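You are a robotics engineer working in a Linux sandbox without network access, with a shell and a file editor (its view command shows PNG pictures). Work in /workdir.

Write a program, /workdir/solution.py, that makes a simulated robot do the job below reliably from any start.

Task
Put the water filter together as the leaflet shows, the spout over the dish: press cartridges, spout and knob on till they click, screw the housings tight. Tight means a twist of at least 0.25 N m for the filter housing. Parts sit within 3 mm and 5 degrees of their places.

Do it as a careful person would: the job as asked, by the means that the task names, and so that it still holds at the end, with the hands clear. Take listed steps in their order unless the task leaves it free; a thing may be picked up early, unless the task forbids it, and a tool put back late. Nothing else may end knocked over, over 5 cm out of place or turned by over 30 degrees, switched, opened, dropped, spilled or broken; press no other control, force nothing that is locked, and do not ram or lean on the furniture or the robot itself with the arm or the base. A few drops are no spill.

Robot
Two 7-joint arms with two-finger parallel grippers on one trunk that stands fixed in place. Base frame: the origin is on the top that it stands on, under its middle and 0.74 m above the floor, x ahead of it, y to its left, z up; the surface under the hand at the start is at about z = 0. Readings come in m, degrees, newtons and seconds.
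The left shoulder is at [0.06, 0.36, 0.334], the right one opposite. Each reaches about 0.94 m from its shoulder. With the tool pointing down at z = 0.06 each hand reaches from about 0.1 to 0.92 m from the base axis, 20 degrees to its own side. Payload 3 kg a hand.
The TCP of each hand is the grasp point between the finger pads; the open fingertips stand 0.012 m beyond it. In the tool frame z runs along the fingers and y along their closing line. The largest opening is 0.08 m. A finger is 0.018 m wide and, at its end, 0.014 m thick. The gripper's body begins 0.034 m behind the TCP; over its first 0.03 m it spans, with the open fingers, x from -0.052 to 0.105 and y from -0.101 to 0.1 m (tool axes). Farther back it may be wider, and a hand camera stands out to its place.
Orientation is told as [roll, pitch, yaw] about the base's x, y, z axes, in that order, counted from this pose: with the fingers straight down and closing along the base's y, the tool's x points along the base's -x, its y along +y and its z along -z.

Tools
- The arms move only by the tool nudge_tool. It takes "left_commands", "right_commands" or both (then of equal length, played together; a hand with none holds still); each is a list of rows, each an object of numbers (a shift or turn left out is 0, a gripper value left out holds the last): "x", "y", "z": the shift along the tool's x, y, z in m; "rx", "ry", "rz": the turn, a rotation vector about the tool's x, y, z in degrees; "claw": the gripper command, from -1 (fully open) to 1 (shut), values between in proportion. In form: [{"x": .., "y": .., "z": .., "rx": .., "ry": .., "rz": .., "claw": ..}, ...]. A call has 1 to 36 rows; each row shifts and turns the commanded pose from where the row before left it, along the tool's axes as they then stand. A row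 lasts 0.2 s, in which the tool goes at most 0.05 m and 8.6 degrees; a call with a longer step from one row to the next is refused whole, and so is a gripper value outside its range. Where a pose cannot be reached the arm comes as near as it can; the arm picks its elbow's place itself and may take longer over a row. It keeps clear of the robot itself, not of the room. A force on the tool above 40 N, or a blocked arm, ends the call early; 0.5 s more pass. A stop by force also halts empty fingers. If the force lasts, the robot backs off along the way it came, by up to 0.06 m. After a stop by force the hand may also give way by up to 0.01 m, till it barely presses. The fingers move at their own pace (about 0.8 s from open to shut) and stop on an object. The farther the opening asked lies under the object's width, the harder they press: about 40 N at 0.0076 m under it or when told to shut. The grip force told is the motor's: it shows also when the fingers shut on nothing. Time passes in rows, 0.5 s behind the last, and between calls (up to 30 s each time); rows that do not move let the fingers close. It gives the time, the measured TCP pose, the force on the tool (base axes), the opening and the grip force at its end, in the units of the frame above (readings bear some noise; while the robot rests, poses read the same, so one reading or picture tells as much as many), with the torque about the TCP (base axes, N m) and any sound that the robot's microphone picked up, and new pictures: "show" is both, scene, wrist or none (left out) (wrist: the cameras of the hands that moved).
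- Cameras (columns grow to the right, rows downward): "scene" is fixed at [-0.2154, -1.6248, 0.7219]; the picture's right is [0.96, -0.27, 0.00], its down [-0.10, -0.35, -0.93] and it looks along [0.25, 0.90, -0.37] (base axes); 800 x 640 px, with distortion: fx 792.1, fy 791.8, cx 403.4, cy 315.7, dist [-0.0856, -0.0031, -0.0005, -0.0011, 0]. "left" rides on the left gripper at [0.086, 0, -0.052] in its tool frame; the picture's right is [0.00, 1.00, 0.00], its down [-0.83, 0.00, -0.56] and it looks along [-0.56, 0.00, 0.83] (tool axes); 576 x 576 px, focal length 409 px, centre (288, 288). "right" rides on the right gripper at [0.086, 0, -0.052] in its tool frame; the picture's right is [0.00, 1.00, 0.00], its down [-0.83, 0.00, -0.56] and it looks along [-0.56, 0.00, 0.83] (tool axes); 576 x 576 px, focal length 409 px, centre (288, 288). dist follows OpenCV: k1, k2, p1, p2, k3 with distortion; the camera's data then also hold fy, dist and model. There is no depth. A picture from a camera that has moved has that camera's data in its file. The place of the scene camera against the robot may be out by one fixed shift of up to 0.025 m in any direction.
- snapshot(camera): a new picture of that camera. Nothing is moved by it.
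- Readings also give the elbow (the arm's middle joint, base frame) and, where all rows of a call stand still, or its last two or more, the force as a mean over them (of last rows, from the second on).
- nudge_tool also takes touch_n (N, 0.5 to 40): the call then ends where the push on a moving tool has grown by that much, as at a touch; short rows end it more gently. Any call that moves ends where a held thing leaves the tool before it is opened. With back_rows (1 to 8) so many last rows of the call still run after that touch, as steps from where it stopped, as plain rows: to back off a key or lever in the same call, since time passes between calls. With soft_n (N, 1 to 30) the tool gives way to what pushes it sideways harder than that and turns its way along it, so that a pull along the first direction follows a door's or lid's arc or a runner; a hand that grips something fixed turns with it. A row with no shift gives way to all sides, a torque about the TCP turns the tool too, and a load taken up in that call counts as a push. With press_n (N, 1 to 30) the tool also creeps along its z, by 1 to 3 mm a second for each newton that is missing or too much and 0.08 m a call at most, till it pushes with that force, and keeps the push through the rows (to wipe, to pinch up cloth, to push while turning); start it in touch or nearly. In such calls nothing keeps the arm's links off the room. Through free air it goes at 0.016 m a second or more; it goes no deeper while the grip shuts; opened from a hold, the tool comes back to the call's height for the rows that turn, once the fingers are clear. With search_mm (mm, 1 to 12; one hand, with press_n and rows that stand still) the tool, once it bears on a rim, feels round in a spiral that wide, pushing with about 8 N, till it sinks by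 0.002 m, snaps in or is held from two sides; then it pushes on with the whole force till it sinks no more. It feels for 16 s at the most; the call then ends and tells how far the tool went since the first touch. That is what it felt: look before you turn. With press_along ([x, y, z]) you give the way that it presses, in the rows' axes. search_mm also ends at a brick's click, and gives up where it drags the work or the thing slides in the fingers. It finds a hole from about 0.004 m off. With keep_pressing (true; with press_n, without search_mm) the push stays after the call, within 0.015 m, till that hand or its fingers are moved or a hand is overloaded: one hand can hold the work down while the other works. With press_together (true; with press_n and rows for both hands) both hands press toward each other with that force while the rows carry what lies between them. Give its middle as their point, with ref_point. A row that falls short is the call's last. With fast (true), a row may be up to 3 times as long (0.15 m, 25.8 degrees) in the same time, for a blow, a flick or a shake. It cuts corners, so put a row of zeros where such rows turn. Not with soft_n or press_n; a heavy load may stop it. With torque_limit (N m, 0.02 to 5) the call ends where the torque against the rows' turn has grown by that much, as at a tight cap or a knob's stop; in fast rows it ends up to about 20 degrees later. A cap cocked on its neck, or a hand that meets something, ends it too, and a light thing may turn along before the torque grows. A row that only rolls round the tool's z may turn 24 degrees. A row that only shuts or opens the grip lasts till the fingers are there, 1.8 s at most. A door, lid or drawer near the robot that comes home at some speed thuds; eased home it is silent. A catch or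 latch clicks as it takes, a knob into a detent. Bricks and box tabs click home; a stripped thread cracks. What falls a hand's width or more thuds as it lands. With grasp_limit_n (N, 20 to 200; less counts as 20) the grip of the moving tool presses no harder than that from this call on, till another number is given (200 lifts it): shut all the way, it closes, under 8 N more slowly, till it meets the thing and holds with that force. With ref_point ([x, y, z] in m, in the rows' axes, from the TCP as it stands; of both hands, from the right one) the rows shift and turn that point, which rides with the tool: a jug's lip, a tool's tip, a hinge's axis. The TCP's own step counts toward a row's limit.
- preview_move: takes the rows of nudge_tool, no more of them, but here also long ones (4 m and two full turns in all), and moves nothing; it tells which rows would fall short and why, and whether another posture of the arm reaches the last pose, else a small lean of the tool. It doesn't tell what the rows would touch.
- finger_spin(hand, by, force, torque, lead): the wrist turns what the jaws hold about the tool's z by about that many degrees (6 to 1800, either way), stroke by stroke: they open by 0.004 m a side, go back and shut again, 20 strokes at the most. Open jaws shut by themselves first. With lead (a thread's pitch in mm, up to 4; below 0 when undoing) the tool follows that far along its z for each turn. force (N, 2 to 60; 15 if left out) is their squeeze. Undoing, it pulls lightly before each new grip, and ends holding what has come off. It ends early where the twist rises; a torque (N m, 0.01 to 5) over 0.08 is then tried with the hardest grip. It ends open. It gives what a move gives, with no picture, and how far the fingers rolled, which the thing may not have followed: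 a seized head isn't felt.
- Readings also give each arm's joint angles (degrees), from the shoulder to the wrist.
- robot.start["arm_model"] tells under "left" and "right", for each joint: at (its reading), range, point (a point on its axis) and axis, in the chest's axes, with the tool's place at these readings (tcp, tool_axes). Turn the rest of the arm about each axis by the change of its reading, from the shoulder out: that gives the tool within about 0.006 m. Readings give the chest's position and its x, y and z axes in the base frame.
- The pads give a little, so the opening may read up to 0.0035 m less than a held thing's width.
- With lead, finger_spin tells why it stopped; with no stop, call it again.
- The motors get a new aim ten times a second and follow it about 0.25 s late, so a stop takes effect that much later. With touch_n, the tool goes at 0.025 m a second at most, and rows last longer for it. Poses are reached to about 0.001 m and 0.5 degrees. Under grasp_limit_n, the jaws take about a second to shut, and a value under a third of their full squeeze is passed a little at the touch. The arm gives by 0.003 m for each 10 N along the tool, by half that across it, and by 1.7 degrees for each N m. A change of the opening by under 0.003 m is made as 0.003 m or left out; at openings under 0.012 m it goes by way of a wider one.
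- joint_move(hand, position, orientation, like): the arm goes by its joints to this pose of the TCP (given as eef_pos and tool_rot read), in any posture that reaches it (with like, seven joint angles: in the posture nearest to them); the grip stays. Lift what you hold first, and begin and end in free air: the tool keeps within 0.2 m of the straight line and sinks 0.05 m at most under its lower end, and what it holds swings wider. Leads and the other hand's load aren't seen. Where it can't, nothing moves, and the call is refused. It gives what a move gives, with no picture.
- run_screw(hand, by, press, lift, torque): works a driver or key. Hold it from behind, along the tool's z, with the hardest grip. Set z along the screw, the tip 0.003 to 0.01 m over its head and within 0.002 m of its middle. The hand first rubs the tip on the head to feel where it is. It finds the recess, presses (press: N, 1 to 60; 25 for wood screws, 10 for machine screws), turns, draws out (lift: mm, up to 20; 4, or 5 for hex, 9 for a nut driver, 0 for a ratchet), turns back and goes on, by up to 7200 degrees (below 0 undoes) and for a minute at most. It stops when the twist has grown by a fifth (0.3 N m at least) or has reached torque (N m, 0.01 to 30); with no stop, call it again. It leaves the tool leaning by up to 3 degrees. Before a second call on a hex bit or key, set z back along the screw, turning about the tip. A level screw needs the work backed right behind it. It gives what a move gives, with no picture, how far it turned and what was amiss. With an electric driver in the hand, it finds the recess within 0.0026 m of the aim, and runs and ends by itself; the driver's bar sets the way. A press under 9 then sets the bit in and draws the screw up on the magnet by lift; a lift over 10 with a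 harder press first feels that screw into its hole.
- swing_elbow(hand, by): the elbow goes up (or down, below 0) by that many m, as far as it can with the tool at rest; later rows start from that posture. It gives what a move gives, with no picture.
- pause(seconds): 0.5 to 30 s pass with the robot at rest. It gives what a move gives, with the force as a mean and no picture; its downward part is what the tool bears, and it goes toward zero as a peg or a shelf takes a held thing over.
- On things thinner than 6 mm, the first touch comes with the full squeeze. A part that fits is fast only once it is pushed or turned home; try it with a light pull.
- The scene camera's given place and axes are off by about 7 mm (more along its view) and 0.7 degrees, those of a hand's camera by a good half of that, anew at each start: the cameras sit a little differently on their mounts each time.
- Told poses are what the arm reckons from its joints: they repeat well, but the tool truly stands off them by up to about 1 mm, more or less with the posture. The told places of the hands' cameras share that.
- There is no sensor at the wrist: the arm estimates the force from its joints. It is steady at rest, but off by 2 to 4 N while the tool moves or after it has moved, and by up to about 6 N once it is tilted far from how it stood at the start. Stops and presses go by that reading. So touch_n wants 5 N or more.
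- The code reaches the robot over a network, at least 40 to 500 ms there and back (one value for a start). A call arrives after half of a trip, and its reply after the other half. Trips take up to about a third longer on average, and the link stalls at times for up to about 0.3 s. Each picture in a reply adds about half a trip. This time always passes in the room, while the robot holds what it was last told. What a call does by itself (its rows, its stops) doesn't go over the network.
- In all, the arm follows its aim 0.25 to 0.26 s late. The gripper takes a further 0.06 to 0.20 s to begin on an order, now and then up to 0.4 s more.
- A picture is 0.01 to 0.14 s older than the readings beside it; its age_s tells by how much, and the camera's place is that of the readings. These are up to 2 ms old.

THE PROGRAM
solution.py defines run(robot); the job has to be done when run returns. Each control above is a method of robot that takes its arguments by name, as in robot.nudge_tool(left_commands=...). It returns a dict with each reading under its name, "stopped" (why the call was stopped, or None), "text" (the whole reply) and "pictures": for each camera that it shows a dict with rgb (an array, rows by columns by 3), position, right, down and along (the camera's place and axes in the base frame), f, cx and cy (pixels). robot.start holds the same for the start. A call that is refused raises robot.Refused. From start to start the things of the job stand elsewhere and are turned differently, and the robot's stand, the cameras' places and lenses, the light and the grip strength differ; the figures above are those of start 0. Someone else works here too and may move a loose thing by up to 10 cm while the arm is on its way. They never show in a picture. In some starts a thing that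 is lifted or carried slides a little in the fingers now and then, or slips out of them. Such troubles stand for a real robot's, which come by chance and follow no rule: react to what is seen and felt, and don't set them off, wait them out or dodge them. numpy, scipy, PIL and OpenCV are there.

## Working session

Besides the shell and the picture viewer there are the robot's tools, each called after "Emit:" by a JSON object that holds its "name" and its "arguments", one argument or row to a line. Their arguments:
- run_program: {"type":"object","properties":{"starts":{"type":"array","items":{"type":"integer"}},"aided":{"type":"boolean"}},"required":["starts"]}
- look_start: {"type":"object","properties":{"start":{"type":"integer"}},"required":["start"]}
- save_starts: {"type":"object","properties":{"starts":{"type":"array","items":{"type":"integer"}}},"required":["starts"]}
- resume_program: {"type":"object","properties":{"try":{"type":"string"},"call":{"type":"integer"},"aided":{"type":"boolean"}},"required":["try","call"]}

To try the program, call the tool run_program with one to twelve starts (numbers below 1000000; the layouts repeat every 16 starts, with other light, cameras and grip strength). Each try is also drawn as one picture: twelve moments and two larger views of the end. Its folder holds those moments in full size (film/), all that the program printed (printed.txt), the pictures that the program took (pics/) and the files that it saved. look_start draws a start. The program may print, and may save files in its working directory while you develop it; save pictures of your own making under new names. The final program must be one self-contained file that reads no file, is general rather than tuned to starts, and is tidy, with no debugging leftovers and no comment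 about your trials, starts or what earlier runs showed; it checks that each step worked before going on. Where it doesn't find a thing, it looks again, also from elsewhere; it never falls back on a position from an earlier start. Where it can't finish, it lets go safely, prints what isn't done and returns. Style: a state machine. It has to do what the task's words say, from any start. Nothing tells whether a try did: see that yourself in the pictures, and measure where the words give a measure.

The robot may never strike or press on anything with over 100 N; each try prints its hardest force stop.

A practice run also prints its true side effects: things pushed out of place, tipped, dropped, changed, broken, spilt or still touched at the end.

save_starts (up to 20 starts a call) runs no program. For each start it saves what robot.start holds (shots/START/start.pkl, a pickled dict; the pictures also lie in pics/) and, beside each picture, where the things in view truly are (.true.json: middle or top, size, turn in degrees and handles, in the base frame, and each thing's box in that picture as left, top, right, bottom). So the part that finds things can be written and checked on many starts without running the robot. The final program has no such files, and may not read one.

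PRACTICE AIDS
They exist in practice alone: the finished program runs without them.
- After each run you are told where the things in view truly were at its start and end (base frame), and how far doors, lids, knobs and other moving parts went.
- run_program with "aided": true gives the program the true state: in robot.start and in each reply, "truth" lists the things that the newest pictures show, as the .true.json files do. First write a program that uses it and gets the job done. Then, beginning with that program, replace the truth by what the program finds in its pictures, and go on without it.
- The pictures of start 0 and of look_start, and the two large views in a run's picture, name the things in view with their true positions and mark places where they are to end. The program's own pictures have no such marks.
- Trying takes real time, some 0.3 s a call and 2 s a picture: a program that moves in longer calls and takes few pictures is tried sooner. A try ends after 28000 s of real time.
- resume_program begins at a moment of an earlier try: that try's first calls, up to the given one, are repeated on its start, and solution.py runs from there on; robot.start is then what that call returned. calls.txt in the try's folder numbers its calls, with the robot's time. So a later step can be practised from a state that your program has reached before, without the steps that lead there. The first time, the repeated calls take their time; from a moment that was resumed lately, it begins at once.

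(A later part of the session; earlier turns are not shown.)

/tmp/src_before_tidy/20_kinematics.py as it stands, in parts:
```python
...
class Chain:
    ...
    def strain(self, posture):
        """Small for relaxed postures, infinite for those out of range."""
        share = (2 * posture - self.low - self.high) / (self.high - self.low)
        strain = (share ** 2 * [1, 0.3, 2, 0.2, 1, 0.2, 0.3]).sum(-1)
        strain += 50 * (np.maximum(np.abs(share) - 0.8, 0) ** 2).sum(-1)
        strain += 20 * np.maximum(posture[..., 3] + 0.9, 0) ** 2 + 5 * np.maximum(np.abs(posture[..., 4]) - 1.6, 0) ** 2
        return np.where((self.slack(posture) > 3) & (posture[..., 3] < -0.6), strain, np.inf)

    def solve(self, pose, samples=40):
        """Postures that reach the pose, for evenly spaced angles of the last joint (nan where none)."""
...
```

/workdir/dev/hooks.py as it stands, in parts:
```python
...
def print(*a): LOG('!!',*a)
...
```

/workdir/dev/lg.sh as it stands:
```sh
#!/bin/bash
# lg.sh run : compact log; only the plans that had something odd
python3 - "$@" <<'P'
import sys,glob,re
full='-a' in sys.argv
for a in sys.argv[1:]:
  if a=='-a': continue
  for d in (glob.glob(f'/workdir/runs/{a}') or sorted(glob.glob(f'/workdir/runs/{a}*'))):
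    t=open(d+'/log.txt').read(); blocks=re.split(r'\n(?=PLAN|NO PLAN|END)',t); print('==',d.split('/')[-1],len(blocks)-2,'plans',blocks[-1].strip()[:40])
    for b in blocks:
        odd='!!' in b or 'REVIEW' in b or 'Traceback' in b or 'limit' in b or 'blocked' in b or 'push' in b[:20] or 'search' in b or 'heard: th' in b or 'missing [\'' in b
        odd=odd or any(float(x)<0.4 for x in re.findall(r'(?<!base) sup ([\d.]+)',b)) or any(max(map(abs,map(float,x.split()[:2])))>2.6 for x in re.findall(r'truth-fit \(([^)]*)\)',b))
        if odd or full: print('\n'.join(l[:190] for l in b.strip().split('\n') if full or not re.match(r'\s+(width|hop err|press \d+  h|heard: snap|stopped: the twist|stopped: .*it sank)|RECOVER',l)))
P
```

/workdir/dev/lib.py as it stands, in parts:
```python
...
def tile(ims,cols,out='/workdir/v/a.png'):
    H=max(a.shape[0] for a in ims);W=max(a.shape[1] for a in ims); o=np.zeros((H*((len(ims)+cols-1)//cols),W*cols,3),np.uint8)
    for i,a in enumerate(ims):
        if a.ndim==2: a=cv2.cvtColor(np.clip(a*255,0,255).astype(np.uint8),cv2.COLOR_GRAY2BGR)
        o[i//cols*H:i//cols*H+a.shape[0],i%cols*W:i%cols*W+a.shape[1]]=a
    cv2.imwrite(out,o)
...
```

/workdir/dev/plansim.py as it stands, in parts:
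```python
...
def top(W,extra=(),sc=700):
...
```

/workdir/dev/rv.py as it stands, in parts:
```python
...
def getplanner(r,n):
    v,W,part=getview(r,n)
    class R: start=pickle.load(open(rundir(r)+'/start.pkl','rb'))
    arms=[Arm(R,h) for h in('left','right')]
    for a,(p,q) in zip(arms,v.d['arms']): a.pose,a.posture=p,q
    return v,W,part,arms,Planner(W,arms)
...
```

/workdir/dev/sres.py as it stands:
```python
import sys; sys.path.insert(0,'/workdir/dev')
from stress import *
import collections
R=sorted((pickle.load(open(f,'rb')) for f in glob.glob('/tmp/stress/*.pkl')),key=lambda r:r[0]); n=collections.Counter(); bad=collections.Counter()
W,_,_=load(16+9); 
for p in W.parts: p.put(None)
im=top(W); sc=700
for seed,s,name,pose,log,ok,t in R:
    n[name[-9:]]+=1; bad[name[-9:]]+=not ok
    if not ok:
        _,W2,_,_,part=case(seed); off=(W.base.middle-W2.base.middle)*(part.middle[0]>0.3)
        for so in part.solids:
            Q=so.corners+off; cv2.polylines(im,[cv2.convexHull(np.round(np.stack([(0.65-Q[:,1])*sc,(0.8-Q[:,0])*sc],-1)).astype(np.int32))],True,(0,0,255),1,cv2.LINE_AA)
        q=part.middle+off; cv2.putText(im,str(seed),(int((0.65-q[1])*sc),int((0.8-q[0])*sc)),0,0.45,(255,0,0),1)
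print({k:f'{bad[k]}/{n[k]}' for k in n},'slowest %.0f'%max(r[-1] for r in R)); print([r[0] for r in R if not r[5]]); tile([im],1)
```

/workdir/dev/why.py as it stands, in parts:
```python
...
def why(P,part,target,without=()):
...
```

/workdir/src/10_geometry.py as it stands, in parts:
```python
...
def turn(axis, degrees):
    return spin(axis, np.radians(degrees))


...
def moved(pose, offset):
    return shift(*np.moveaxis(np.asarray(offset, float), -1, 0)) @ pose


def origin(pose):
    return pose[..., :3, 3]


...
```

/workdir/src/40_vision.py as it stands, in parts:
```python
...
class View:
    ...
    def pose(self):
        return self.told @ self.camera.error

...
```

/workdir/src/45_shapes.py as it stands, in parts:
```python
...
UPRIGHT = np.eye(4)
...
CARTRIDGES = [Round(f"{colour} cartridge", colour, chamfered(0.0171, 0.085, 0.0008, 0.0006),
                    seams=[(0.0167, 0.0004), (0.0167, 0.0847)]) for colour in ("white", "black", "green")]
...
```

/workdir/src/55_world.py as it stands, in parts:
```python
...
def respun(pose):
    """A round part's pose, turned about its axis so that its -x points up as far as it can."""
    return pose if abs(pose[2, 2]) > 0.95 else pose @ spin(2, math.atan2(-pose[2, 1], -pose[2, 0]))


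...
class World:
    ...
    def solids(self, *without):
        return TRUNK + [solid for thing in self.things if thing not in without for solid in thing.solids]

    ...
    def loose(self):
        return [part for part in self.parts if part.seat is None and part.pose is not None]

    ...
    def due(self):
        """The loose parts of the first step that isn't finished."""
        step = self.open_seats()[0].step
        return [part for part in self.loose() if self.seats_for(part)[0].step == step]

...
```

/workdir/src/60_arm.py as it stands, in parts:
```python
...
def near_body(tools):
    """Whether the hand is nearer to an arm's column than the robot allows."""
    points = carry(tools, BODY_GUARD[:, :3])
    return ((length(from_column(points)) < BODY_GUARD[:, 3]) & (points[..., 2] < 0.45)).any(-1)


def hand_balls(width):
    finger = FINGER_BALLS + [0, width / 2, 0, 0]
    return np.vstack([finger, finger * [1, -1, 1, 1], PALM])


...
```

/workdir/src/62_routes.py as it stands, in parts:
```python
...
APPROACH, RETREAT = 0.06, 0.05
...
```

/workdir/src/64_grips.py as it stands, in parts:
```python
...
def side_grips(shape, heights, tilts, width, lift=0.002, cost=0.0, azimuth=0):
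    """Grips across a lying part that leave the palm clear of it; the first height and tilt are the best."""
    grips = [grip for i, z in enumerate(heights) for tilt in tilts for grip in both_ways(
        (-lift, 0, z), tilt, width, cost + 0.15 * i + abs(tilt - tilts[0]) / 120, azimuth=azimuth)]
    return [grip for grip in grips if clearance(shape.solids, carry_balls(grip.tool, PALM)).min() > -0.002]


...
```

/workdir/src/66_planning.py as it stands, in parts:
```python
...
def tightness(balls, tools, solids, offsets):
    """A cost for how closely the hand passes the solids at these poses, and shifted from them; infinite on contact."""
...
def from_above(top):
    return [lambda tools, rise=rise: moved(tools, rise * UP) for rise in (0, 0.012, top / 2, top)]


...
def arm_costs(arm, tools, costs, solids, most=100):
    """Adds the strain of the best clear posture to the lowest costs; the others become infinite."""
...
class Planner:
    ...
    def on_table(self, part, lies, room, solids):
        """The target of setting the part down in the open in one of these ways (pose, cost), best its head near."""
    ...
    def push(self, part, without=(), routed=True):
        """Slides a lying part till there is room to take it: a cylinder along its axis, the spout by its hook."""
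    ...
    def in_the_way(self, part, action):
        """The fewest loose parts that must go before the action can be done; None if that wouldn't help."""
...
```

```bash
cd /workdir && grep -B6 -A4 "screwed.*False" runs/03*/log.txt | grep -v "seatfit\|hop" | cut -c1-230 | sed 's/runs\///; s/\/log.txt//' | head -60
```

```text
030_start13-PLAN 966s left housing at [0.43  0.509 0.049] grip z92 tilt 0 -> seat
030_start13-   v81 appro d(-0.3 -0.5 -0.0) turn 0 sup 0.86 truth-fit (-0.2 -0.2 -0.0)
030_start13-   width 0.0547
030_start13-   v82 fit housi d(-0.1 -0.2 -0.7) rot[0 0 0] sup 0.84 truth-fit (-0.3 0.2 0.2)
030_start13-   feel off (0.2 0.0 9.8)
030_start13-   stopped: the force on the tool passed its limit at 40 N (the readings are from after the stop); the commanded pose is now the measured one
030_start13:   screwed (1100, 0.5) False h 5.8 ['fingers rolled: 31.0']
030_start13:   screwed (700, 0.5) False h 2.1 ['fingers rolled: 700.0']
030_start13-   stopped: it has come off its thread and is still held
030_start13:   screwed (-1400, 1.0) False h 14.0 ['fingers rolled: -880.0']
030_start13-!! Setback: the housing doesn't screw down
030_start13-   (v83 in screw)
030_start13-RECOVER
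030_start13-   v84 fit housi d(-0.6 0.5 0.4) rot[-1 -1  0] sup 0.52 truth-fit (0.2 0.5 -0.6)
--
030_start36-   v89 check d(0.9 0.1 -0.0) turn 0 sup 0.62 truth-fit (-1.9 -0.5 0.0)
030_start36-PLAN 1036s right housing at [0.391 0.3   0.049] grip z92 tilt 0 -> seat
030_start36-   v90 appro d(-1.5 -1.5 -0.0) turn 0 sup 0.87 truth-fit (-0.3 0.9 0.0)
030_start36-   width 0.0546
030_start36-   v91 fit housi d(-0.0 -0.5 -0.1) rot[0 0 0] sup 0.87 truth-fit (0.1 0.4 -0.6)
030_start36-   feel off (-0.3 0.3 9.9)
030_start36:   screwed (1100, 0.5) False h 1.3 ['fingers rolled: 950.0']
030_start36-   stopped: the twist at the wrist rose to the torque asked for
030_start36-   screwed (700, 0.5) True h 0.9 ['fingers rolled: 1.0']
030_start36-PLAN 1171s right housing at [0.243 0.378 0.028] grip z16 tilt 105 -> lie
--
031_start41-   v66 check d(0.1 1.5 0.0) turn 0 sup 0.57 truth-fit (-0.1 0.1 -0.0)
031_start41-PLAN 690s left housing at [ 0.23  -0.068  0.049] grip z92 tilt 0 -> seat
031_start41-   v67 appro d(-0.2 0.1 -0.0) turn 0 sup 0.68 truth-fit (0.0 -0.0 -0.0)
031_start41-   width 0.0548
031_start41-   v68 fit housi d(0.2 0.4 -0.9) rot[0 1 0] sup 0.82 truth-fit (-0.2 0.5 -0.9)
031_start41-   feel off (-0.7 -1.3 10.6)
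031_start41:   screwed (1100, 0.5) False h 2.4 ['fingers rolled: 955.0']
031_start41-   stopped: the twist at the wrist rose to the torque asked for
031_start41-   screwed (1100, 0.5) True h 3.2 ['fingers rolled: 222.0']
031_start41-PLAN 842s left housing at [0.499 0.306 0.028] grip z82 tilt 48 -> up
```

Emit:
{"name": "run_program", "arguments": {
  "starts": [55,52,54,57,62,64,66,68,69,71,72,74],
  "aided": true
}}

```text
start 55: the program ran to its end; ended at 1666 s after 706 calls; force stops 0; side effects: none; picture: runs/033_start55/film.png
truly, at the start (base frame, m): seal ring middle [0.508, -0.093, 0.004], turned 140.0 degrees; seal ring middle [0.257, -0.168, 0.004], turned -98.0 degrees; seal ring middle [0.189, -0.264, 0.004], turned 82.0 degrees; drip dish middle [0.27, -0.415, 0.01], turned -18.0 degrees; sediment cartridge middle [0.34, 0.233, 0.017], turned -30.0 degrees; filter housing middle [0.309, 0.042, 0.028], turned -111.0 degrees; carbon cartridge middle [0.408, 0.355, 0.017], turned -97.0 degrees; filter housing middle [0.279, 0.385, 0.028], turned -48.0 degrees; mineral cartridge middle [0.194, 0.213, 0.017], turned -155.0 degrees; filter housing middle [0.466, 0.187, 0.028], turned 145.0 degrees; spout middle [0.464, -0.286, 0.014], turned 108.0 degrees; tap knob middle [0.33, -0.118, 0.013], turned -88.0 degrees; leaflet middle [0.677, 0.007, 0.133], turned -90.0 degrees; spout rest middle [0.4, -0.35, 0.014], turned -90.0 degrees
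truly, at the end (base frame, m): seal ring middle [0.418, -0.101, 0.034], turned 148.0 degrees; seal ring middle [0.418, -0.016, 0.034], turned -95.0 degrees; seal ring middle [0.417, 0.069, 0.034], turned 87.0 degrees; drip dish middle [0.389, -0.171, 0.032], turned -60.0 degrees; filter housing middle [0.418, -0.015, 0.087], turned -35.0 degrees; filter housing middle [0.418, -0.1, 0.087], turned 139.0 degrees; filter housing middle [0.418, 0.07, 0.087], turned 104.0 degrees; spout middle [0.421, -0.172, 0.105], turned -90.0 degrees; tap knob middle [0.43, -0.228, 0.043], turned 48.0 degrees
setbacks 4 open 0

start 52: the program ran to its end; ended at 1659 s after 688 calls; force stops 0; side effects: none; picture: runs/033_start52/film.png
truly, at the start (base frame, m): seal ring middle [0.455, 0.068, 0.004], turned 106.0 degrees; seal ring middle [0.185, 0.001, 0.004], turned -14.0 degrees; seal ring middle [0.076, -0.098, 0.004], turned -83.0 degrees; drip dish middle [0.197, -0.262, 0.01], turned -144.0 degrees; sediment cartridge middle [0.055, 0.145, 0.017], turned 159.0 degrees; filter housing middle [0.509, 0.282, 0.028], turned -11.0 degrees; carbon cartridge middle [0.368, 0.273, 0.017], turned 86.0 degrees; filter housing middle [0.242, 0.378, 0.028], turned -42.0 degrees; mineral cartridge middle [0.215, 0.109, 0.017], turned -16.0 degrees; filter housing middle [0.254, 0.257, 0.028], turned 151.0 degrees; spout middle [0.071, -0.201, 0.009], turned -19.0 degrees; tap knob middle [0.259, -0.062, 0.013], turned 118.0 degrees; leaflet middle [0.621, -0.026, 0.133], turned -88.0 degrees; spout rest middle [0.35, -0.3, 0.014], turned -90.0 degrees
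truly, at the end (base frame, m): seal ring middle [0.367, 0.035, 0.034], turned 107.0 degrees; seal ring middle [0.368, -0.049, 0.034], turned -19.0 degrees; seal ring middle [0.368, 0.119, 0.034], turned -81.0 degrees; drip dish middle [0.339, -0.123, 0.032], turned 81.0 degrees; filter housing middle [0.368, 0.12, 0.087], turned 179.0 degrees; filter housing middle [0.368, -0.05, 0.087], turned -168.0 degrees; filter housing middle [0.368, 0.035, 0.087], turned -137.0 degrees; spout middle [0.371, -0.122, 0.105], turned -91.0 degrees; tap knob middle [0.38, -0.178, 0.043], turned -90.0 degrees
setbacks 3 open 0

start 54: the program ran to its end; ended at 1486 s after 568 calls; force stops 0; side effects: none; picture: runs/033_start54/film.png
truly, at the start (base frame, m): seal ring middle [0.323, -0.049, 0.004], turned 76.0 degrees; seal ring middle [0.514, 0.056, 0.004], turned -74.0 degrees; seal ring middle [0.313, -0.148, 0.004], turned -108.0 degrees; drip dish middle [0.208, -0.142, 0.01], turned 104.0 degrees; sediment cartridge middle [0.282, 0.064, 0.017], turned 86.0 degrees; filter housing middle [0.155, 0.123, 0.027], turned 84.0 degrees; carbon cartridge middle [0.307, 0.316, 0.017], turned -10.0 degrees; filter housing middle [0.145, 0.221, 0.028], turned 31.0 degrees; mineral cartridge middle [0.365, 0.202, 0.017], turned 17.0 degrees; filter housing middle [0.514, 0.202, 0.028], turned -5.0 degrees; spout middle [0.52, -0.15, 0.009], turned 99.0 degrees; tap knob middle [0.333, -0.26, 0.013], turned 35.0 degrees; leaflet middle [0.669, -0.06, 0.133], turned -90.0 degrees; spout rest middle [0.4, -0.35, 0.014], turned -90.0 degrees
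truly, at the end (base frame, m): seal ring middle [0.417, -0.015, 0.034], turned 77.0 degrees; seal ring middle [0.418, 0.07, 0.034], turned -73.0 degrees; seal ring middle [0.418, -0.101, 0.034], turned -102.0 degrees; drip dish middle [0.389, -0.172, 0.032], turned 60.0 degrees; filter housing middle [0.418, -0.1, 0.087], turned -137.0 degrees; filter housing middle [0.418, -0.015, 0.087], turned 173.0 degrees; filter housing middle [0.418, 0.07, 0.087], turned 104.0 degrees; spout middle [0.421, -0.172, 0.105], turned -90.0 degrees; tap knob middle [0.43, -0.228, 0.043], turned 59.0 degrees
setbacks 3 open 0

start 57: the program ran to its end; ended at 1417 s after 598 calls; force stops 0; side effects: none; picture: runs/033_start57/film.png
truly, at the start (base frame, m): seal ring middle [0.5, 0.154, 0.004], turned 32.0 degrees; seal ring middle [0.249, 0.15, 0.004], turned 155.0 degrees; seal ring middle [0.498, -0.078, 0.004], turned 168.0 degrees; drip dish middle [0.302, -0.369, 0.01], turned -4.0 degrees; sediment cartridge middle [0.282, 0.008, 0.017], turned -120.0 degrees; filter housing middle [0.36, 0.161, 0.028], turned -171.0 degrees; carbon cartridge middle [0.326, 0.351, 0.017], turned -114.0 degrees; filter housing middle [0.498, 0.305, 0.028], turned 169.0 degrees; mineral cartridge middle [0.167, 0.103, 0.017], turned 147.0 degrees; filter housing middle [0.189, 0.255, 0.028], turned -108.0 degrees; spout middle [0.512, -0.007, 0.014], turned 77.0 degrees; tap knob middle [0.44, -0.448, 0.013], turned 105.0 degrees; leaflet middle [0.669, -0.06, 0.133], turned -90.0 degrees
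truly, at the end (base frame, m): seal ring middle [0.418, 0.071, 0.034], turned 25.0 degrees; seal ring middle [0.418, -0.014, 0.034], turned 157.0 degrees; seal ring middle [0.418, -0.1, 0.034], turned 178.0 degrees; drip dish middle [0.39, -0.171, 0.032], turned -64.0 degrees; filter housing middle [0.418, -0.015, 0.087], turned -144.0 degrees; filter housing middle [0.418, 0.07, 0.087], turned -123.0 degrees; filter housing middle [0.418, -0.1, 0.087], turned 125.0 degrees; spout middle [0.421, -0.172, 0.105], turned -89.0 degrees; tap knob middle [0.43, -0.228, 0.043], turned 61.0 degrees
setbacks 3 open 0

start 62: the program ran to its end; ended at 1410 s after 593 calls; force stops 1, the hardest at 40 N; side effects: none; picture: runs/033_start62/film.png
truly, at the start (base frame, m): seal ring middle [0.187, 0.276, 0.004], turned 7.0 degrees; seal ring middle [0.21, -0.338, 0.004], turned -98.0 degrees; seal ring middle [0.315, 0.009, 0.004], turned -175.0 degrees; drip dish middle [0.421, -0.495, 0.01], turned -106.0 degrees; sediment cartridge middle [0.382, 0.325, 0.017], turned 67.0 degrees; filter housing middle [0.185, -0.068, 0.028], turned 7.0 degrees; carbon cartridge middle [0.173, 0.039, 0.017], turned -134.0 degrees; filter housing middle [0.303, 0.196, 0.028], turned -27.0 degrees; mineral cartridge middle [0.324, 0.101, 0.017], turned 64.0 degrees; filter housing middle [0.52, 0.139, 0.028], turned 160.0 degrees; spout middle [0.179, -0.192, 0.009], turned 69.0 degrees; tap knob middle [0.274, -0.072, 0.013], turned 140.0 degrees; leaflet middle [0.586, -0.154, 0.133], turned -97.0 degrees; spout rest middle [0.4, -0.35, 0.014], turned -90.0 degrees
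truly, at the end (base frame, m): seal ring middle [0.418, 0.071, 0.034], turned 20.0 degrees; seal ring middle [0.418, -0.1, 0.034], turned -95.0 degrees; seal ring middle [0.418, -0.015, 0.034], turned -174.0 degrees; drip dish middle [0.389, -0.171, 0.032], turned -180.0 degrees; filter housing middle [0.418, -0.015, 0.087], turned 162.0 degrees; filter housing middle [0.418, -0.1, 0.087], turned 32.0 degrees; filter housing middle [0.418, 0.07, 0.087], turned 75.0 degrees; spout middle [0.421, -0.172, 0.105], turned -91.0 degrees; tap knob middle [0.43, -0.228, 0.043], turned 35.0 degrees
setbacks 3 open 0

start 64: the program ran to its end; ended at 1442 s after 589 calls; force stops 0; side effects: none; picture: runs/033_start64/film.png
truly, at the start (base frame, m): seal ring middle [0.104, -0.149, 0.004], turned -34.0 degrees; seal ring middle [0.191, -0.5, 0.004], turned -36.0 degrees; seal ring middle [0.212, -0.297, 0.004], turned -8.0 degrees; drip dish middle [0.302, -0.499, 0.01], turned -41.0 degrees; sediment cartridge middle [0.461, 0.128, 0.017], turned -101.0 degrees; filter housing middle [0.082, 0.22, 0.028], turned -9.0 degrees; carbon cartridge middle [0.325, 0.126, 0.017], turned 12.0 degrees; filter housing middle [0.142, 0.055, 0.028], turned -158.0 degrees; mineral cartridge middle [0.327, 0.322, 0.017], turned 171.0 degrees; filter housing middle [0.504, 0.273, 0.028], turned -45.0 degrees; spout middle [0.419, -0.09, 0.075], turned -102.0 degrees; tap knob middle [0.267, -0.135, 0.013], turned 117.0 degrees; leaflet middle [0.619, -0.11, 0.133], turned -90.0 degrees; spout rest middle [0.35, -0.4, 0.014], turned -90.0 degrees
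truly, at the end (base frame, m): seal ring middle [0.368, -0.064, 0.034], turned 157.0 degrees; seal ring middle [0.368, 0.02, 0.034], turned -45.0 degrees; seal ring middle [0.368, -0.151, 0.034], turned 149.0 degrees; drip dish middle [0.34, -0.221, 0.032], turned -85.0 degrees; filter housing middle [0.368, -0.065, 0.087], turned 160.0 degrees; filter housing middle [0.368, 0.02, 0.087], turned -108.0 degrees; filter housing middle [0.368, -0.15, 0.087], turned 165.0 degrees; spout middle [0.371, -0.222, 0.105], turned -90.0 degrees; tap knob middle [0.38, -0.278, 0.043], turned -105.0 degrees; tea basket middle [0.25, 0.8, 0.031], turned -90.0 degrees
setbacks 1 open 0

start 66: the program ran to its end; ended at 1275 s after 564 calls; force stops 0; side effects: none; picture: runs/033_start66/film.png
truly, at the start (base frame, m): seal ring middle [0.295, 0.059, 0.004], turned -179.0 degrees; seal ring middle [0.207, 0.16, 0.004], turned -176.0 degrees; seal ring middle [0.285, -0.042, 0.004], turned 69.0 degrees; drip dish middle [0.227, -0.223, 0.01], turned 39.0 degrees; sediment cartridge middle [0.393, 0.419, 0.017], turned -68.0 degrees; filter housing middle [0.344, 0.264, 0.028], turned 43.0 degrees; carbon cartridge middle [0.492, 0.195, 0.017], turned 86.0 degrees; filter housing middle [0.192, 0.27, 0.028], turned 107.0 degrees; mineral cartridge middle [0.499, 0.04, 0.017], turned 158.0 degrees; filter housing middle [0.596, 0.344, 0.028], turned 89.0 degrees; spout middle [0.36, -0.396, 0.009], turned 144.0 degrees; tap knob middle [0.594, -0.237, 0.013], turned -81.0 degrees; leaflet middle [0.659, 0.042, 0.133], turned -88.0 degrees; spout rest middle [0.406, -0.293, 0.014], turned -91.0 degrees
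truly, at the end (base frame, m): seal ring middle [0.418, 0.085, 0.034], turned -179.0 degrees; seal ring middle [0.419, 0.17, 0.034], turned -178.0 degrees; seal ring middle [0.419, 0.0, 0.034], turned 70.0 degrees; drip dish middle [0.389, -0.071, 0.032], turned 56.0 degrees; filter housing middle [0.418, 0.0, 0.087], turned -121.0 degrees; filter housing middle [0.418, 0.085, 0.087], turned -122.0 degrees; filter housing middle [0.418, 0.17, 0.087], turned 179.0 degrees; spout middle [0.421, -0.072, 0.105], turned -90.0 degrees; tap knob middle [0.43, -0.128, 0.043], turned -22.0 degrees
setbacks 0 open 0

start 68: the program ran to its end; ended at 1365 s after 597 calls; force stops 0; side effects: none; picture: runs/033_start68/film.png
truly, at the start (base frame, m): seal ring middle [0.455, 0.068, 0.004], turned 106.0 degrees; seal ring middle [0.185, 0.001, 0.004], turned -14.0 degrees; seal ring middle [0.076, -0.098, 0.004], turned -83.0 degrees; drip dish middle [0.197, -0.262, 0.01], turned -144.0 degrees; sediment cartridge middle [0.055, 0.145, 0.017], turned 159.0 degrees; filter housing middle [0.509, 0.282, 0.028], turned -11.0 degrees; carbon cartridge middle [0.368, 0.273, 0.017], turned 86.0 degrees; filter housing middle [0.242, 0.378, 0.028], turned -42.0 degrees; mineral cartridge middle [0.215, 0.109, 0.017], turned -16.0 degrees; filter housing middle [0.254, 0.257, 0.028], turned 151.0 degrees; spout middle [0.071, -0.201, 0.009], turned -19.0 degrees; tap knob middle [0.259, -0.062, 0.013], turned 118.0 degrees; leaflet middle [0.621, -0.026, 0.133], turned -88.0 degrees; spout rest middle [0.35, -0.3, 0.014], turned -90.0 degrees
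truly, at the end (base frame, m): seal ring middle [0.367, 0.035, 0.034], turned 108.0 degrees; seal ring middle [0.368, -0.05, 0.034], turned -17.0 degrees; seal ring middle [0.368, 0.119, 0.034], turned -82.0 degrees; drip dish middle [0.339, -0.123, 0.032], turned 97.0 degrees; filter housing middle [0.368, 0.12, 0.087], turned 98.0 degrees; filter housing middle [0.368, -0.05, 0.087], turned 180.0 degrees; filter housing middle [0.368, 0.035, 0.087], turned -122.0 degrees; spout middle [0.371, -0.122, 0.105], turned -90.0 degrees; tap knob middle [0.38, -0.178, 0.043], turned -90.0 degrees
setbacks 0 open 0

start 69: the program ran to its end; ended at 724 s after 346 calls; force stops 0; side effects: none; picture: runs/033_start69/film.png
truly, at the start (base frame, m): seal ring middle [0.498, 0.157, 0.004], turned -51.0 degrees; seal ring middle [0.294, 0.161, 0.004], turned -117.0 degrees; drip dish middle [0.137, -0.074, 0.01], turned -70.0 degrees; sediment cartridge middle [0.28, 0.314, 0.017], turned -104.0 degrees; filter housing middle [0.599, 0.479, 0.028], turned -50.0 degrees; carbon cartridge middle [0.375, 0.545, 0.017], turned -100.0 degrees; filter housing middle [0.214, 0.435, 0.028], turned 31.0 degrees; mineral cartridge middle [0.19, 0.315, 0.017], turned -125.0 degrees; filter housing middle [0.489, 0.37, 0.028], turned 6.0 degrees; tap knob middle [0.523, 0.042, 0.013], turned 17.0 degrees; leaflet middle [0.669, 0.14, 0.133], turned -90.0 degrees; spout rest middle [0.4, -0.15, 0.014], turned -90.0 degrees
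truly, at the end (base frame, m): seal ring middle [0.419, 0.184, 0.034], turned -47.0 degrees; seal ring middle [0.419, 0.1, 0.034], turned -117.0 degrees; seal ring middle [0.418, 0.269, 0.034], turned -163.0 degrees; drip dish middle [0.137, -0.074, 0.01], turned -70.0 degrees; sediment cartridge middle [0.418, 0.27, 0.073], turned 60.0 degrees; filter housing middle [0.599, 0.479, 0.028], turned -50.0 degrees; carbon cartridge middle [0.418, 0.185, 0.073], turned 44.0 degrees; filter housing middle [0.214, 0.435, 0.028], turned 31.0 degrees; mineral cartridge middle [0.168, 0.274, 0.017], turned -67.0 degrees; filter housing middle [0.489, 0.37, 0.028], turned 6.0 degrees; spout middle [0.231, -0.092, 0.009], turned -104.0 degrees; tap knob middle [0.523, 0.042, 0.013], turned 17.0 degrees
setbacks 4 open 7

start 71: the program ran to its end; ended at 1329 s after 608 calls; force stops 0; side effects: none; picture: runs/033_start71/film.png
truly, at the start (base frame, m): seal ring middle [0.508, -0.092, 0.004], turned 140.0 degrees; seal ring middle [0.257, -0.168, 0.004], turned -98.0 degrees; seal ring middle [0.189, -0.264, 0.004], turned 82.0 degrees; drip dish middle [0.27, -0.415, 0.01], turned -18.0 degrees; sediment cartridge middle [0.34, 0.233, 0.017], turned -30.0 degrees; filter housing middle [0.309, 0.042, 0.028], turned -111.0 degrees; carbon cartridge middle [0.408, 0.355, 0.017], turned -97.0 degrees; filter housing middle [0.279, 0.385, 0.028], turned -48.0 degrees; mineral cartridge middle [0.194, 0.213, 0.017], turned -155.0 degrees; filter housing middle [0.466, 0.188, 0.028], turned 145.0 degrees; spout middle [0.464, -0.286, 0.014], turned 108.0 degrees; tap knob middle [0.33, -0.118, 0.013], turned -88.0 degrees; leaflet middle [0.677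, 0.007, 0.133], turned -90.0 degrees; spout rest middle [0.4, -0.35, 0.014], turned -90.0 degrees
truly, at the end (base frame, m): seal ring middle [0.418, -0.1, 0.034], turned 147.0 degrees; seal ring middle [0.418, -0.014, 0.034], turned -99.0 degrees; seal ring middle [0.418, 0.07, 0.034], turned 85.0 degrees; drip dish middle [0.39, -0.171, 0.032], turned -60.0 degrees; filter housing middle [0.418, -0.015, 0.087], turned 129.0 degrees; filter housing middle [0.418, -0.1, 0.087], turned 117.0 degrees; filter housing middle [0.418, 0.07, 0.087], turned 128.0 degrees; spout middle [0.421, -0.172, 0.105], turned -90.0 degrees; tap knob middle [0.43, -0.228, 0.043], turned 47.0 degrees
setbacks 2 open 0

start 72: the program ran to its end; ended at 1386 s after 593 calls; force stops 1, the hardest at 40 N; side effects: none; picture: runs/033_start72/film.png
truly, at the start (base frame, m): seal ring middle [0.5, -0.196, 0.004], turned 17.0 degrees; seal ring middle [0.232, -0.12, 0.004], turned 38.0 degrees; sediment cartridge middle [0.494, -0.039, 0.017], turned 100.0 degrees; filter housing middle [0.272, 0.125, 0.028], turned 32.0 degrees; carbon cartridge middle [0.484, 0.073, 0.017], turned 11.0 degrees; filter housing middle [0.439, 0.143, 0.028], turned 10.0 degrees; mineral cartridge middle [0.119, 0.143, 0.017], turned 24.0 degrees; filter housing middle [0.409, 0.256, 0.028], turned -81.0 degrees; spout middle [0.392, -0.521, 0.009], turned -150.0 degrees; tap knob middle [0.318, 0.003, 0.013], turned -37.0 degrees; leaflet middle [0.666, -0.103, 0.133], turned -89.0 degrees; spout rest middle [0.325, -0.426, 0.014], turned -114.0 degrees
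truly, at the end (base frame, m): seal ring middle [0.418, -0.15, 0.034], turned 18.0 degrees; seal ring middle [0.418, -0.066, 0.034], turned 40.0 degrees; seal ring middle [0.418, 0.02, 0.034], turned 2.0 degrees; drip dish middle [0.389, -0.221, 0.032], turned -116.0 degrees; filter housing middle [0.418, 0.02, 0.087], turned 151.0 degrees; filter housing middle [0.418, -0.15, 0.087], turned -133.0 degrees; mineral cartridge middle [0.419, -0.15, 0.073], turned 90.0 degrees; filter housing middle [0.418, -0.065, 0.087], turned 180.0 degrees; spout middle [0.421, -0.222, 0.105], turned -89.0 degrees; tap knob middle [0.43, -0.278, 0.043], turned 53.0 degrees
setbacks 3 open 0

start 74: the program ran to its end; ended at 1469 s after 670 calls; force stops 0; side effects: none; picture: runs/033_start74/film.png
truly, at the start (base frame, m): seal ring middle [0.198, 0.112, 0.004], turned -96.0 degrees; seal ring middle [0.128, -0.118, 0.004], turned -31.0 degrees; seal ring middle [0.202, 0.021, 0.004], turned 180.0 degrees; drip dish middle [0.496, -0.134, 0.01], turned 124.0 degrees; sediment cartridge middle [0.201, 0.349, 0.017], turned -107.0 degrees; filter housing middle [0.256, 0.212, 0.028], turned 7.0 degrees; carbon cartridge middle [0.337, 0.308, 0.017], turned -100.0 degrees; filter housing middle [0.517, 0.234, 0.028], turned 94.0 degrees; mineral cartridge middle [0.303, 0.064, 0.017], turned -55.0 degrees; filter housing middle [0.097, 0.181, 0.028], turned 5.0 degrees; spout middle [0.219, -0.106, 0.009], turned 49.0 degrees; tap knob middle [0.508, 0.025, 0.013], turned 164.0 degrees; leaflet middle [0.669, -0.005, 0.133], turned -91.0 degrees; spout rest middle [0.4, -0.25, 0.014], turned -90.0 degrees
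truly, at the end (base frame, m): seal ring middle [0.417, 0.085, 0.034], turned -89.0 degrees; seal ring middle [0.418, 0.17, 0.034], turned -19.0 degrees; seal ring middle [0.418, -0.001, 0.034], turned 179.0 degrees; drip dish middle [0.389, -0.071, 0.032], turned 139.0 degrees; filter housing middle [0.418, 0.0, 0.087], turned 140.0 degrees; filter housing middle [0.418, 0.17, 0.087], turned -103.0 degrees; filter housing middle [0.418, 0.085, 0.087], turned -99.0 degrees; spout middle [0.421, -0.072, 0.105], turned -90.0 degrees; tap knob middle [0.43, -0.128, 0.043], turned 149.0 degrees
setbacks 4 open 0
```

```bash
cd /workdir; bash dev/lg.sh 033_start69 -a | cut -c1-180 | grep -v "seatfit\|width\|hop err\|press\|heard: snap\|feel off" | sed -n '18,80p'; cat dev/why.py
```

```text
   v28 fit seal  d(-1.2 -0.2 0.3) rot[ 0 -1  0] sup 0.93 truth-fit (0.1 -0.3 -0.1)
   v28 fit base d(0.1 -0.8 0.5) rot[0 0 0] sup 0.82 
   v29 check d(-0.3 -1.3 0.0) turn 0 sup 0.94 truth-fit (0.8 0.2 0.0)
PLAN 237s push right green cartridge at [0.19  0.316 0.017] [ 0.    -0.111 -0.   ] [-0.46  0.19 -0.87]
   v30 appro d(0.2 -1.3 0.0) turn 0 sup 0.87 truth-fit (0.1 0.7 -0.1)
LOOK_AGAIN
   orient green -0.97
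PLAN 303s right white cartridge at [0.28  0.314 0.017] grip z69 tilt 60 -> up
   v34 appro d(0.2 -0.5 0.0) turn 0 sup 0.83 truth-fit (-0.2 0.7 -0.1)
   v35 fit white d(-1.7 -0.9 1.0) rot[ 0 -1  0] sup 0.55 truth-fit (-1.9 -0.5 2.1)
   v36 check d(-1.2 0.4 0.0) turn 0 sup 0.89 truth-fit (-0.8 0.5 0.5)
PLAN 340s right white cartridge at [0.209 0.071 0.043] grip z52 tilt 0 -> seat
   v37 appro d(-1.0 0.6 0.0) turn 0 sup 0.71 truth-fit (0.2 -0.2 0.5)
   v38 fit white d(0.6 -0.3 -1.2) rot[0 0 0] sup 0.97 truth-fit (0.0 -0.0 -0.5)
   v38 fit base d(0.1 -0.8 0.5) rot[0 0 0] sup 0.85 
PLAN 377s left black cartridge at [0.375 0.545 0.017] grip z69 tilt 48 -> up
   v40 appro d(0.1 0.1 -0.0) turn 0 sup 0.95 truth-fit (0.1 -0.4 -0.1)
   v41 fit black d(1.0 0.3 0.6) rot[ 0 -2  0] sup 0.98 truth-fit (0.1 0.1 -0.0)
   v42 check d(0.6 0.9 0.0) turn 0 sup 0.88 truth-fit (1.4 1.0 0.5)
PLAN 426s left black cartridge at [0.371 0.531 0.043] grip z52 tilt 0 -> seat
   v43 appro d(0.9 0.5 -0.0) turn 0 sup 0.73 truth-fit (0.5 0.5 0.5)
   v44 fit black d(1.0 0.2 -0.0) rot[0 0 0] sup 0.88 truth-fit (-0.4 -0.7 0.8)
   v44 fit base d(0.6 0.7 -0.6) rot[0 0 0] sup 0.90 
NO PLAN
!! Setback: there is no way to the green cartridge
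   (v46 in choose)
SURVEY
   orient housi 0.60
SURVEYED ['white', 'black', 'green'] missing [] base (409.8 130.1 -0.0) ['(-2.7 -1.2 5.3)', '(1.3 -0.7 -4.5)']
NO PLAN
!! Setback: there is no way to the green cartridge
   (v61 in choose)
SURVEY
   orient housi 0.57
   orient housi 0.67
SURVEYED ['white', 'black', 'green'] missing [] base (409.8 130.1 -0.0) ['(-2.7 -1.2 5.3)', '(1.3 -0.7 -4.5)']
NO PLAN
!! Setback: there is no way to the green cartridge
   (v76 in choose)
SURVEY
   orient housi 0.58
   orient housi 0.67
SURVEYED ['white', 'black', 'green'] missing [] base (409.8 130.1 -0.0) ['(-2.7 -1.2 5.3)', '(1.3 -0.7 -4.5)']
NO PLAN
!! Setback: there is no way to the green cartridge
   (v91 in choose)
LEAVE
!! Not done: a green cartridge isn't fitted.
!! Not done: a housing isn't fitted.
!! Not done: a housing isn't fitted.
!! Not done: a housing isn't fitted.
!! Not done: a dish isn't fitted.
!! Not done: a spout isn't fitted.
!! Not done: a knob isn't fitted.
END clock 724 real 919
import sys; sys.path.insert(0,'/workdir/dev')
from plansim import *
def why(P,part,target,without=()):
    sol=P.solids(part,*without); grips=[g for g in GRIPS[part.shape] if g.fits or not target.seat]
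    pk=P.picks(part,grips,sol)
    if not pk: print('  no picks'); return
    for a in P.arms:
        c=arm_costs(a,pk[1],pk[3],sol,250); out=[]
        for i in sorted(set(pk[0][np.isfinite(c)])):
            g=grips[i]; pl=P.placings(a,part,g.tool,g,target,sol); cc=np.where(pk[0]==i,c,np.inf); k=cc.argmin()
            rt=P.route(a,moved(pk[1][k],APPROACH*UP),pk[1][k],hand_balls(pk[2][k]),sol+part.solids) if np.isfinite(pl).any() else 0
            out.append('%.0f/%d f%.1f p%.1f %s'%(g.tool[2,3]*1000,round(math.degrees(math.acos(-g.tool[2,2]))),cc[k],pl.min(),'' if rt==0 else 'R' if rt else 'noR'))
        print('  ',a.hand,len(pk[0]),' | '.join(out[:10]))
if __name__=='__main__':
    ims=[]
    for s in sys.argv[1:]:
        W,arms,P=stuck(int(s)+16); ims.append(top(W,sc=600))
        for part in W.due():
            print(s,part.shape.name,part.middle.round(3),part.pose[:3,2].round(2),'overlap %.4f'%W.overlap(part,part.pose))
            T=P.at_seat(W.seats_for(part)[0]) if upright(part.pose) else P.on_table(part,[(UPRIGHT,0)],0.065,P.solids(part))
            why(P,part,T)
    tile(ims,2)
```

```bash
cd /workdir && cat > /tmp/t.py <<'P'
import sys; sys.path.insert(0,'/workdir/dev')
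from rv import *
from why import why, top
np.set_printoptions(suppress=True,precision=3,linewidth=200)
ims=[]
for n in (30,61):
    v,W,part,arms,P=getplanner('033_start69',n); ims.append(top(W,sc=800))
part=W.due()[0]; print(part.middle,part.pose[:3,2])
why(P,part,P.on_table(part,[(UPRIGHT,0)],0.065,P.solids(part)))
why(P,part,P.on_table(part,[(part.shape.lying,0)],0.09,P.solids()))
print(P.push(part), [P.in_the_way(part,a) for a in (P.advance,P.set_aside,P.push)])
tile(ims,2)
P
python3 /tmp/t.py; grep -A4 "push right green" runs/033_start69/log.txt runs/032_start53/log.txt | cut -c1-200; cat dev/stress.py dev/st.sh
```

```text
[0.168 0.273 0.017] [-0.918 -0.397  0.   ]
   left 4 
   right 4 
   left 4 
   right 4 
None [None, None, None]
runs/033_start69/log.txt:PLAN 237s push right green cartridge at [0.19  0.316 0.017] [ 0.    -0.111 -0.   ] [-0.46  0.19 -0.87]
runs/033_start69/log.txt-   width 0.0000
runs/033_start69/log.txt-   hop err 1.0
runs/033_start69/log.txt-   hop err 2.0
runs/033_start69/log.txt-   hop err 4.0
--
runs/032_start53/log.txt:PLAN 250s push right green cartridge at [0.19  0.316 0.017] [ 0.    -0.111 -0.   ] [-0.46  0.19 -0.87]
runs/032_start53/log.txt-   width 0.0000
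runs/032_start53/log.txt-   hop err 2.0
runs/032_start53/log.txt-   hop err 1.0
runs/032_start53/log.txt-   hop err 4.0
# stress.py first last [shape prefix] : single loose part at a random place; results -> /tmp/stress/<seed>.pkl
import sys,os; sys.path.insert(0,'/workdir/dev')
from plansim import *
os.makedirs('/tmp/stress',exist_ok=True)
def case(seed):
    rng=np.random.default_rng(seed); s=16+rng.integers(16); W,arms,P=load(s)
    k=[1,4,7,9,10,11,10,4,7,10][seed%10]; seat=W.seats[k]
    for p in W.parts: p.put(None)
    for st in W.seats[:k]:
        p=[p for p in W.parts if p.shape is st.shape and p.seat is None][0]; p.seat=st; p.put(W.seat_pose(st))
    part=[p for p in W.parts if p.shape is seat.shape and p.seat is None][0]; sh=part.shape
    while True:
        lies=[l for l,_ in sh.lies]; u=rng.random()
        if sh is SPOUT: lie=lies[0] if u<0.45 else lies[1] if u<0.9 else lies[2]
        elif sh is RING: lie=lies[0]
        elif sh in(DISH,KNOB): lie=lies[0] if u<0.7 else sh.flipped if u<0.85 else lies[1] if sh is KNOB else lies[0]
        else: lie=lies[1] if u<0.9 else lies[0] if u<0.95 else sh.flipped
        pose=turn(2,rng.uniform(0,360))@lie
        pose=moved(pose,(np.array([rng.uniform(0.04,0.62),W.base.middle[1]+rng.uniform(-0.48,0.48),0])-carry(pose,sh.middle[None])[0])*[1,1,0])
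        if clearance(W.solids(part),carry_balls(pose,sh.balls)).min()>0.001: break
    part.put(pose); return s,W,arms,P,part
if __name__=='__main__':
    seeds=eval(sys.argv[1])
    for seed in seeds:
        s,W,arms,P,part=case(seed); pose=part.pose; t=time.time(); log=sim(s,given=(W,arms,P),until=part)
        pickle.dump((seed,s,part.shape.name,pose,log,part.seat is not None,time.time()-t),open(f'/tmp/stress/{seed}.pkl','wb'))
cd /workdir; (OMP_NUM_THREADS=1 python3 dev/stress.py "list($1)[0::2]" & OMP_NUM_THREADS=1 python3 dev/stress.py "list($1)[1::2]"; wait); python3 dev/sres.py
```

View /workdir/v/a.png

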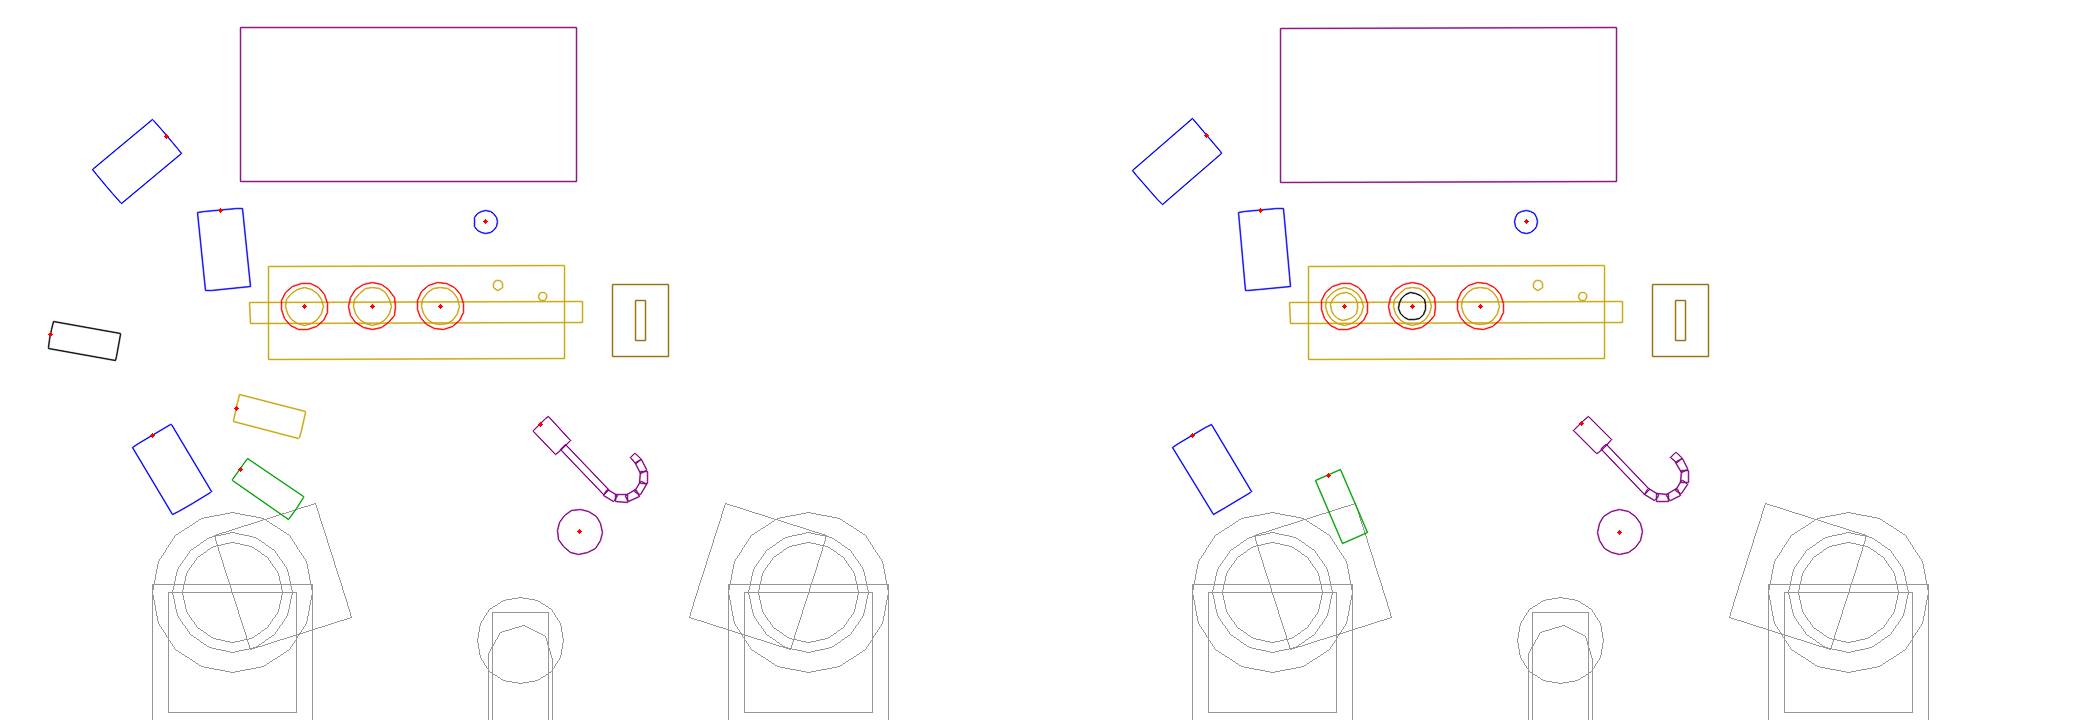

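```bash
cd /workdir && cat > /tmp/t.py <<'P'
import sys; sys.path.insert(0,'/workdir/dev')
from rv import *
np.set_printoptions(suppress=True,precision=3,linewidth=200)
for n in (30,61):
    v,W,part,arms,P=getplanner('033_start69',n)
    part=[p for p in W.parts if p.shape is CARTRIDGES[2]][0]; print(n,part.middle,part.pose[:3,2])
    sol=P.solids(*W.loose()); sh=part.shape; pose=respun(part.pose)
    for yaw in (0,-15,15,-30,30,-45,45):
        out=[]
        for z in (0.077,0.069,0.055,0.0425,0.03,0.016,0.008,0.003):
            for tilt in (30,40,48,60,75,90,105,120,132,140,150,158):
                for g in side_grips(sh,[z],[tilt],0.034,0.004):
                  for roll in (0,15,-15,30,-30):
                    T=pose@turn(2,roll)@g.tool; T=moved(turn(2,yaw)@moved(T,-origin(T)),origin(T))[None]
                    if not np.isfinite(tightness(hand_balls(0.05),T,sol,from_above(APPROACH)))[0]: continue
                    if near_body(T)[0]: continue
                    c=[arm_costs(a,T,np.zeros(1),sol)[0] for a in arms]
                    nq=[np.isfinite(a.chain.strain(a.chain.solve(T[0]))).sum() for a in arms]
                    out.append('%d/%d/%d:%s'%(z*1000,tilt,roll,''.join('LR'[i] if np.isfinite(c[i]) else 'lr'[i] if nq[i] else '' for i in (0,1))))
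        print(' yaw',yaw,len(out),' '.join(o for o in out if not o.endswith(':'))[:600])
P
python3 /tmp/t.py
```

```text
30 [0.19  0.316 0.017] [-0.569 -0.823 -0.   ]
 yaw 0 0 
 yaw -15 1 3/140/0:L
 yaw 15 0 
 yaw -30 8 16/132/0:L 16/140/0:L 8/120/0:lr 8/132/0:L 8/140/0:L 3/120/0:lr 3/132/0:L 3/140/0:L
 yaw 30 0 
 yaw -45 12 30/140/0:Lr 16/120/0:lr 16/132/0:lr 16/140/0:L 8/105/0:lr 8/120/0:lr 8/132/0:Lr 8/140/0:L 3/105/0:lr 3/120/0:lr 3/132/0:Lr 3/140/0:L
 yaw 45 0 
61 [0.168 0.273 0.017] [-0.918 -0.397  0.   ]
 yaw 0 1 3/140/0:Lr
 yaw -15 10 16/132/0:LR 16/140/0:LR 8/120/0:lR 8/120/0:lR 8/132/0:lR 8/140/0:LR 3/120/0:lR 3/120/0:lR 3/132/0:lR 3/140/0:LR
 yaw 15 0 
 yaw -30 10 30/132/0:LR 30/140/0:LR 16/120/0:lR 16/132/0:lR 8/105/0:lR 8/120/0:lR 8/132/0:LR 3/105/0:lR 3/120/0:lR 3/132/0:LR
 yaw 30 0 
 yaw -45 15 42/120/0:lR 30/120/0:lR 30/140/0:LR 16/105/0:lR 16/120/0:lR 16/132/0:LR 16/140/0:LR 8/105/0:lR 8/120/0:lR 8/132/0:LR 8/140/0:LR 3/105/0:lR 3/120/0:lR 3/132/0:LR 3/140/0:LR
 yaw 45 0 
```

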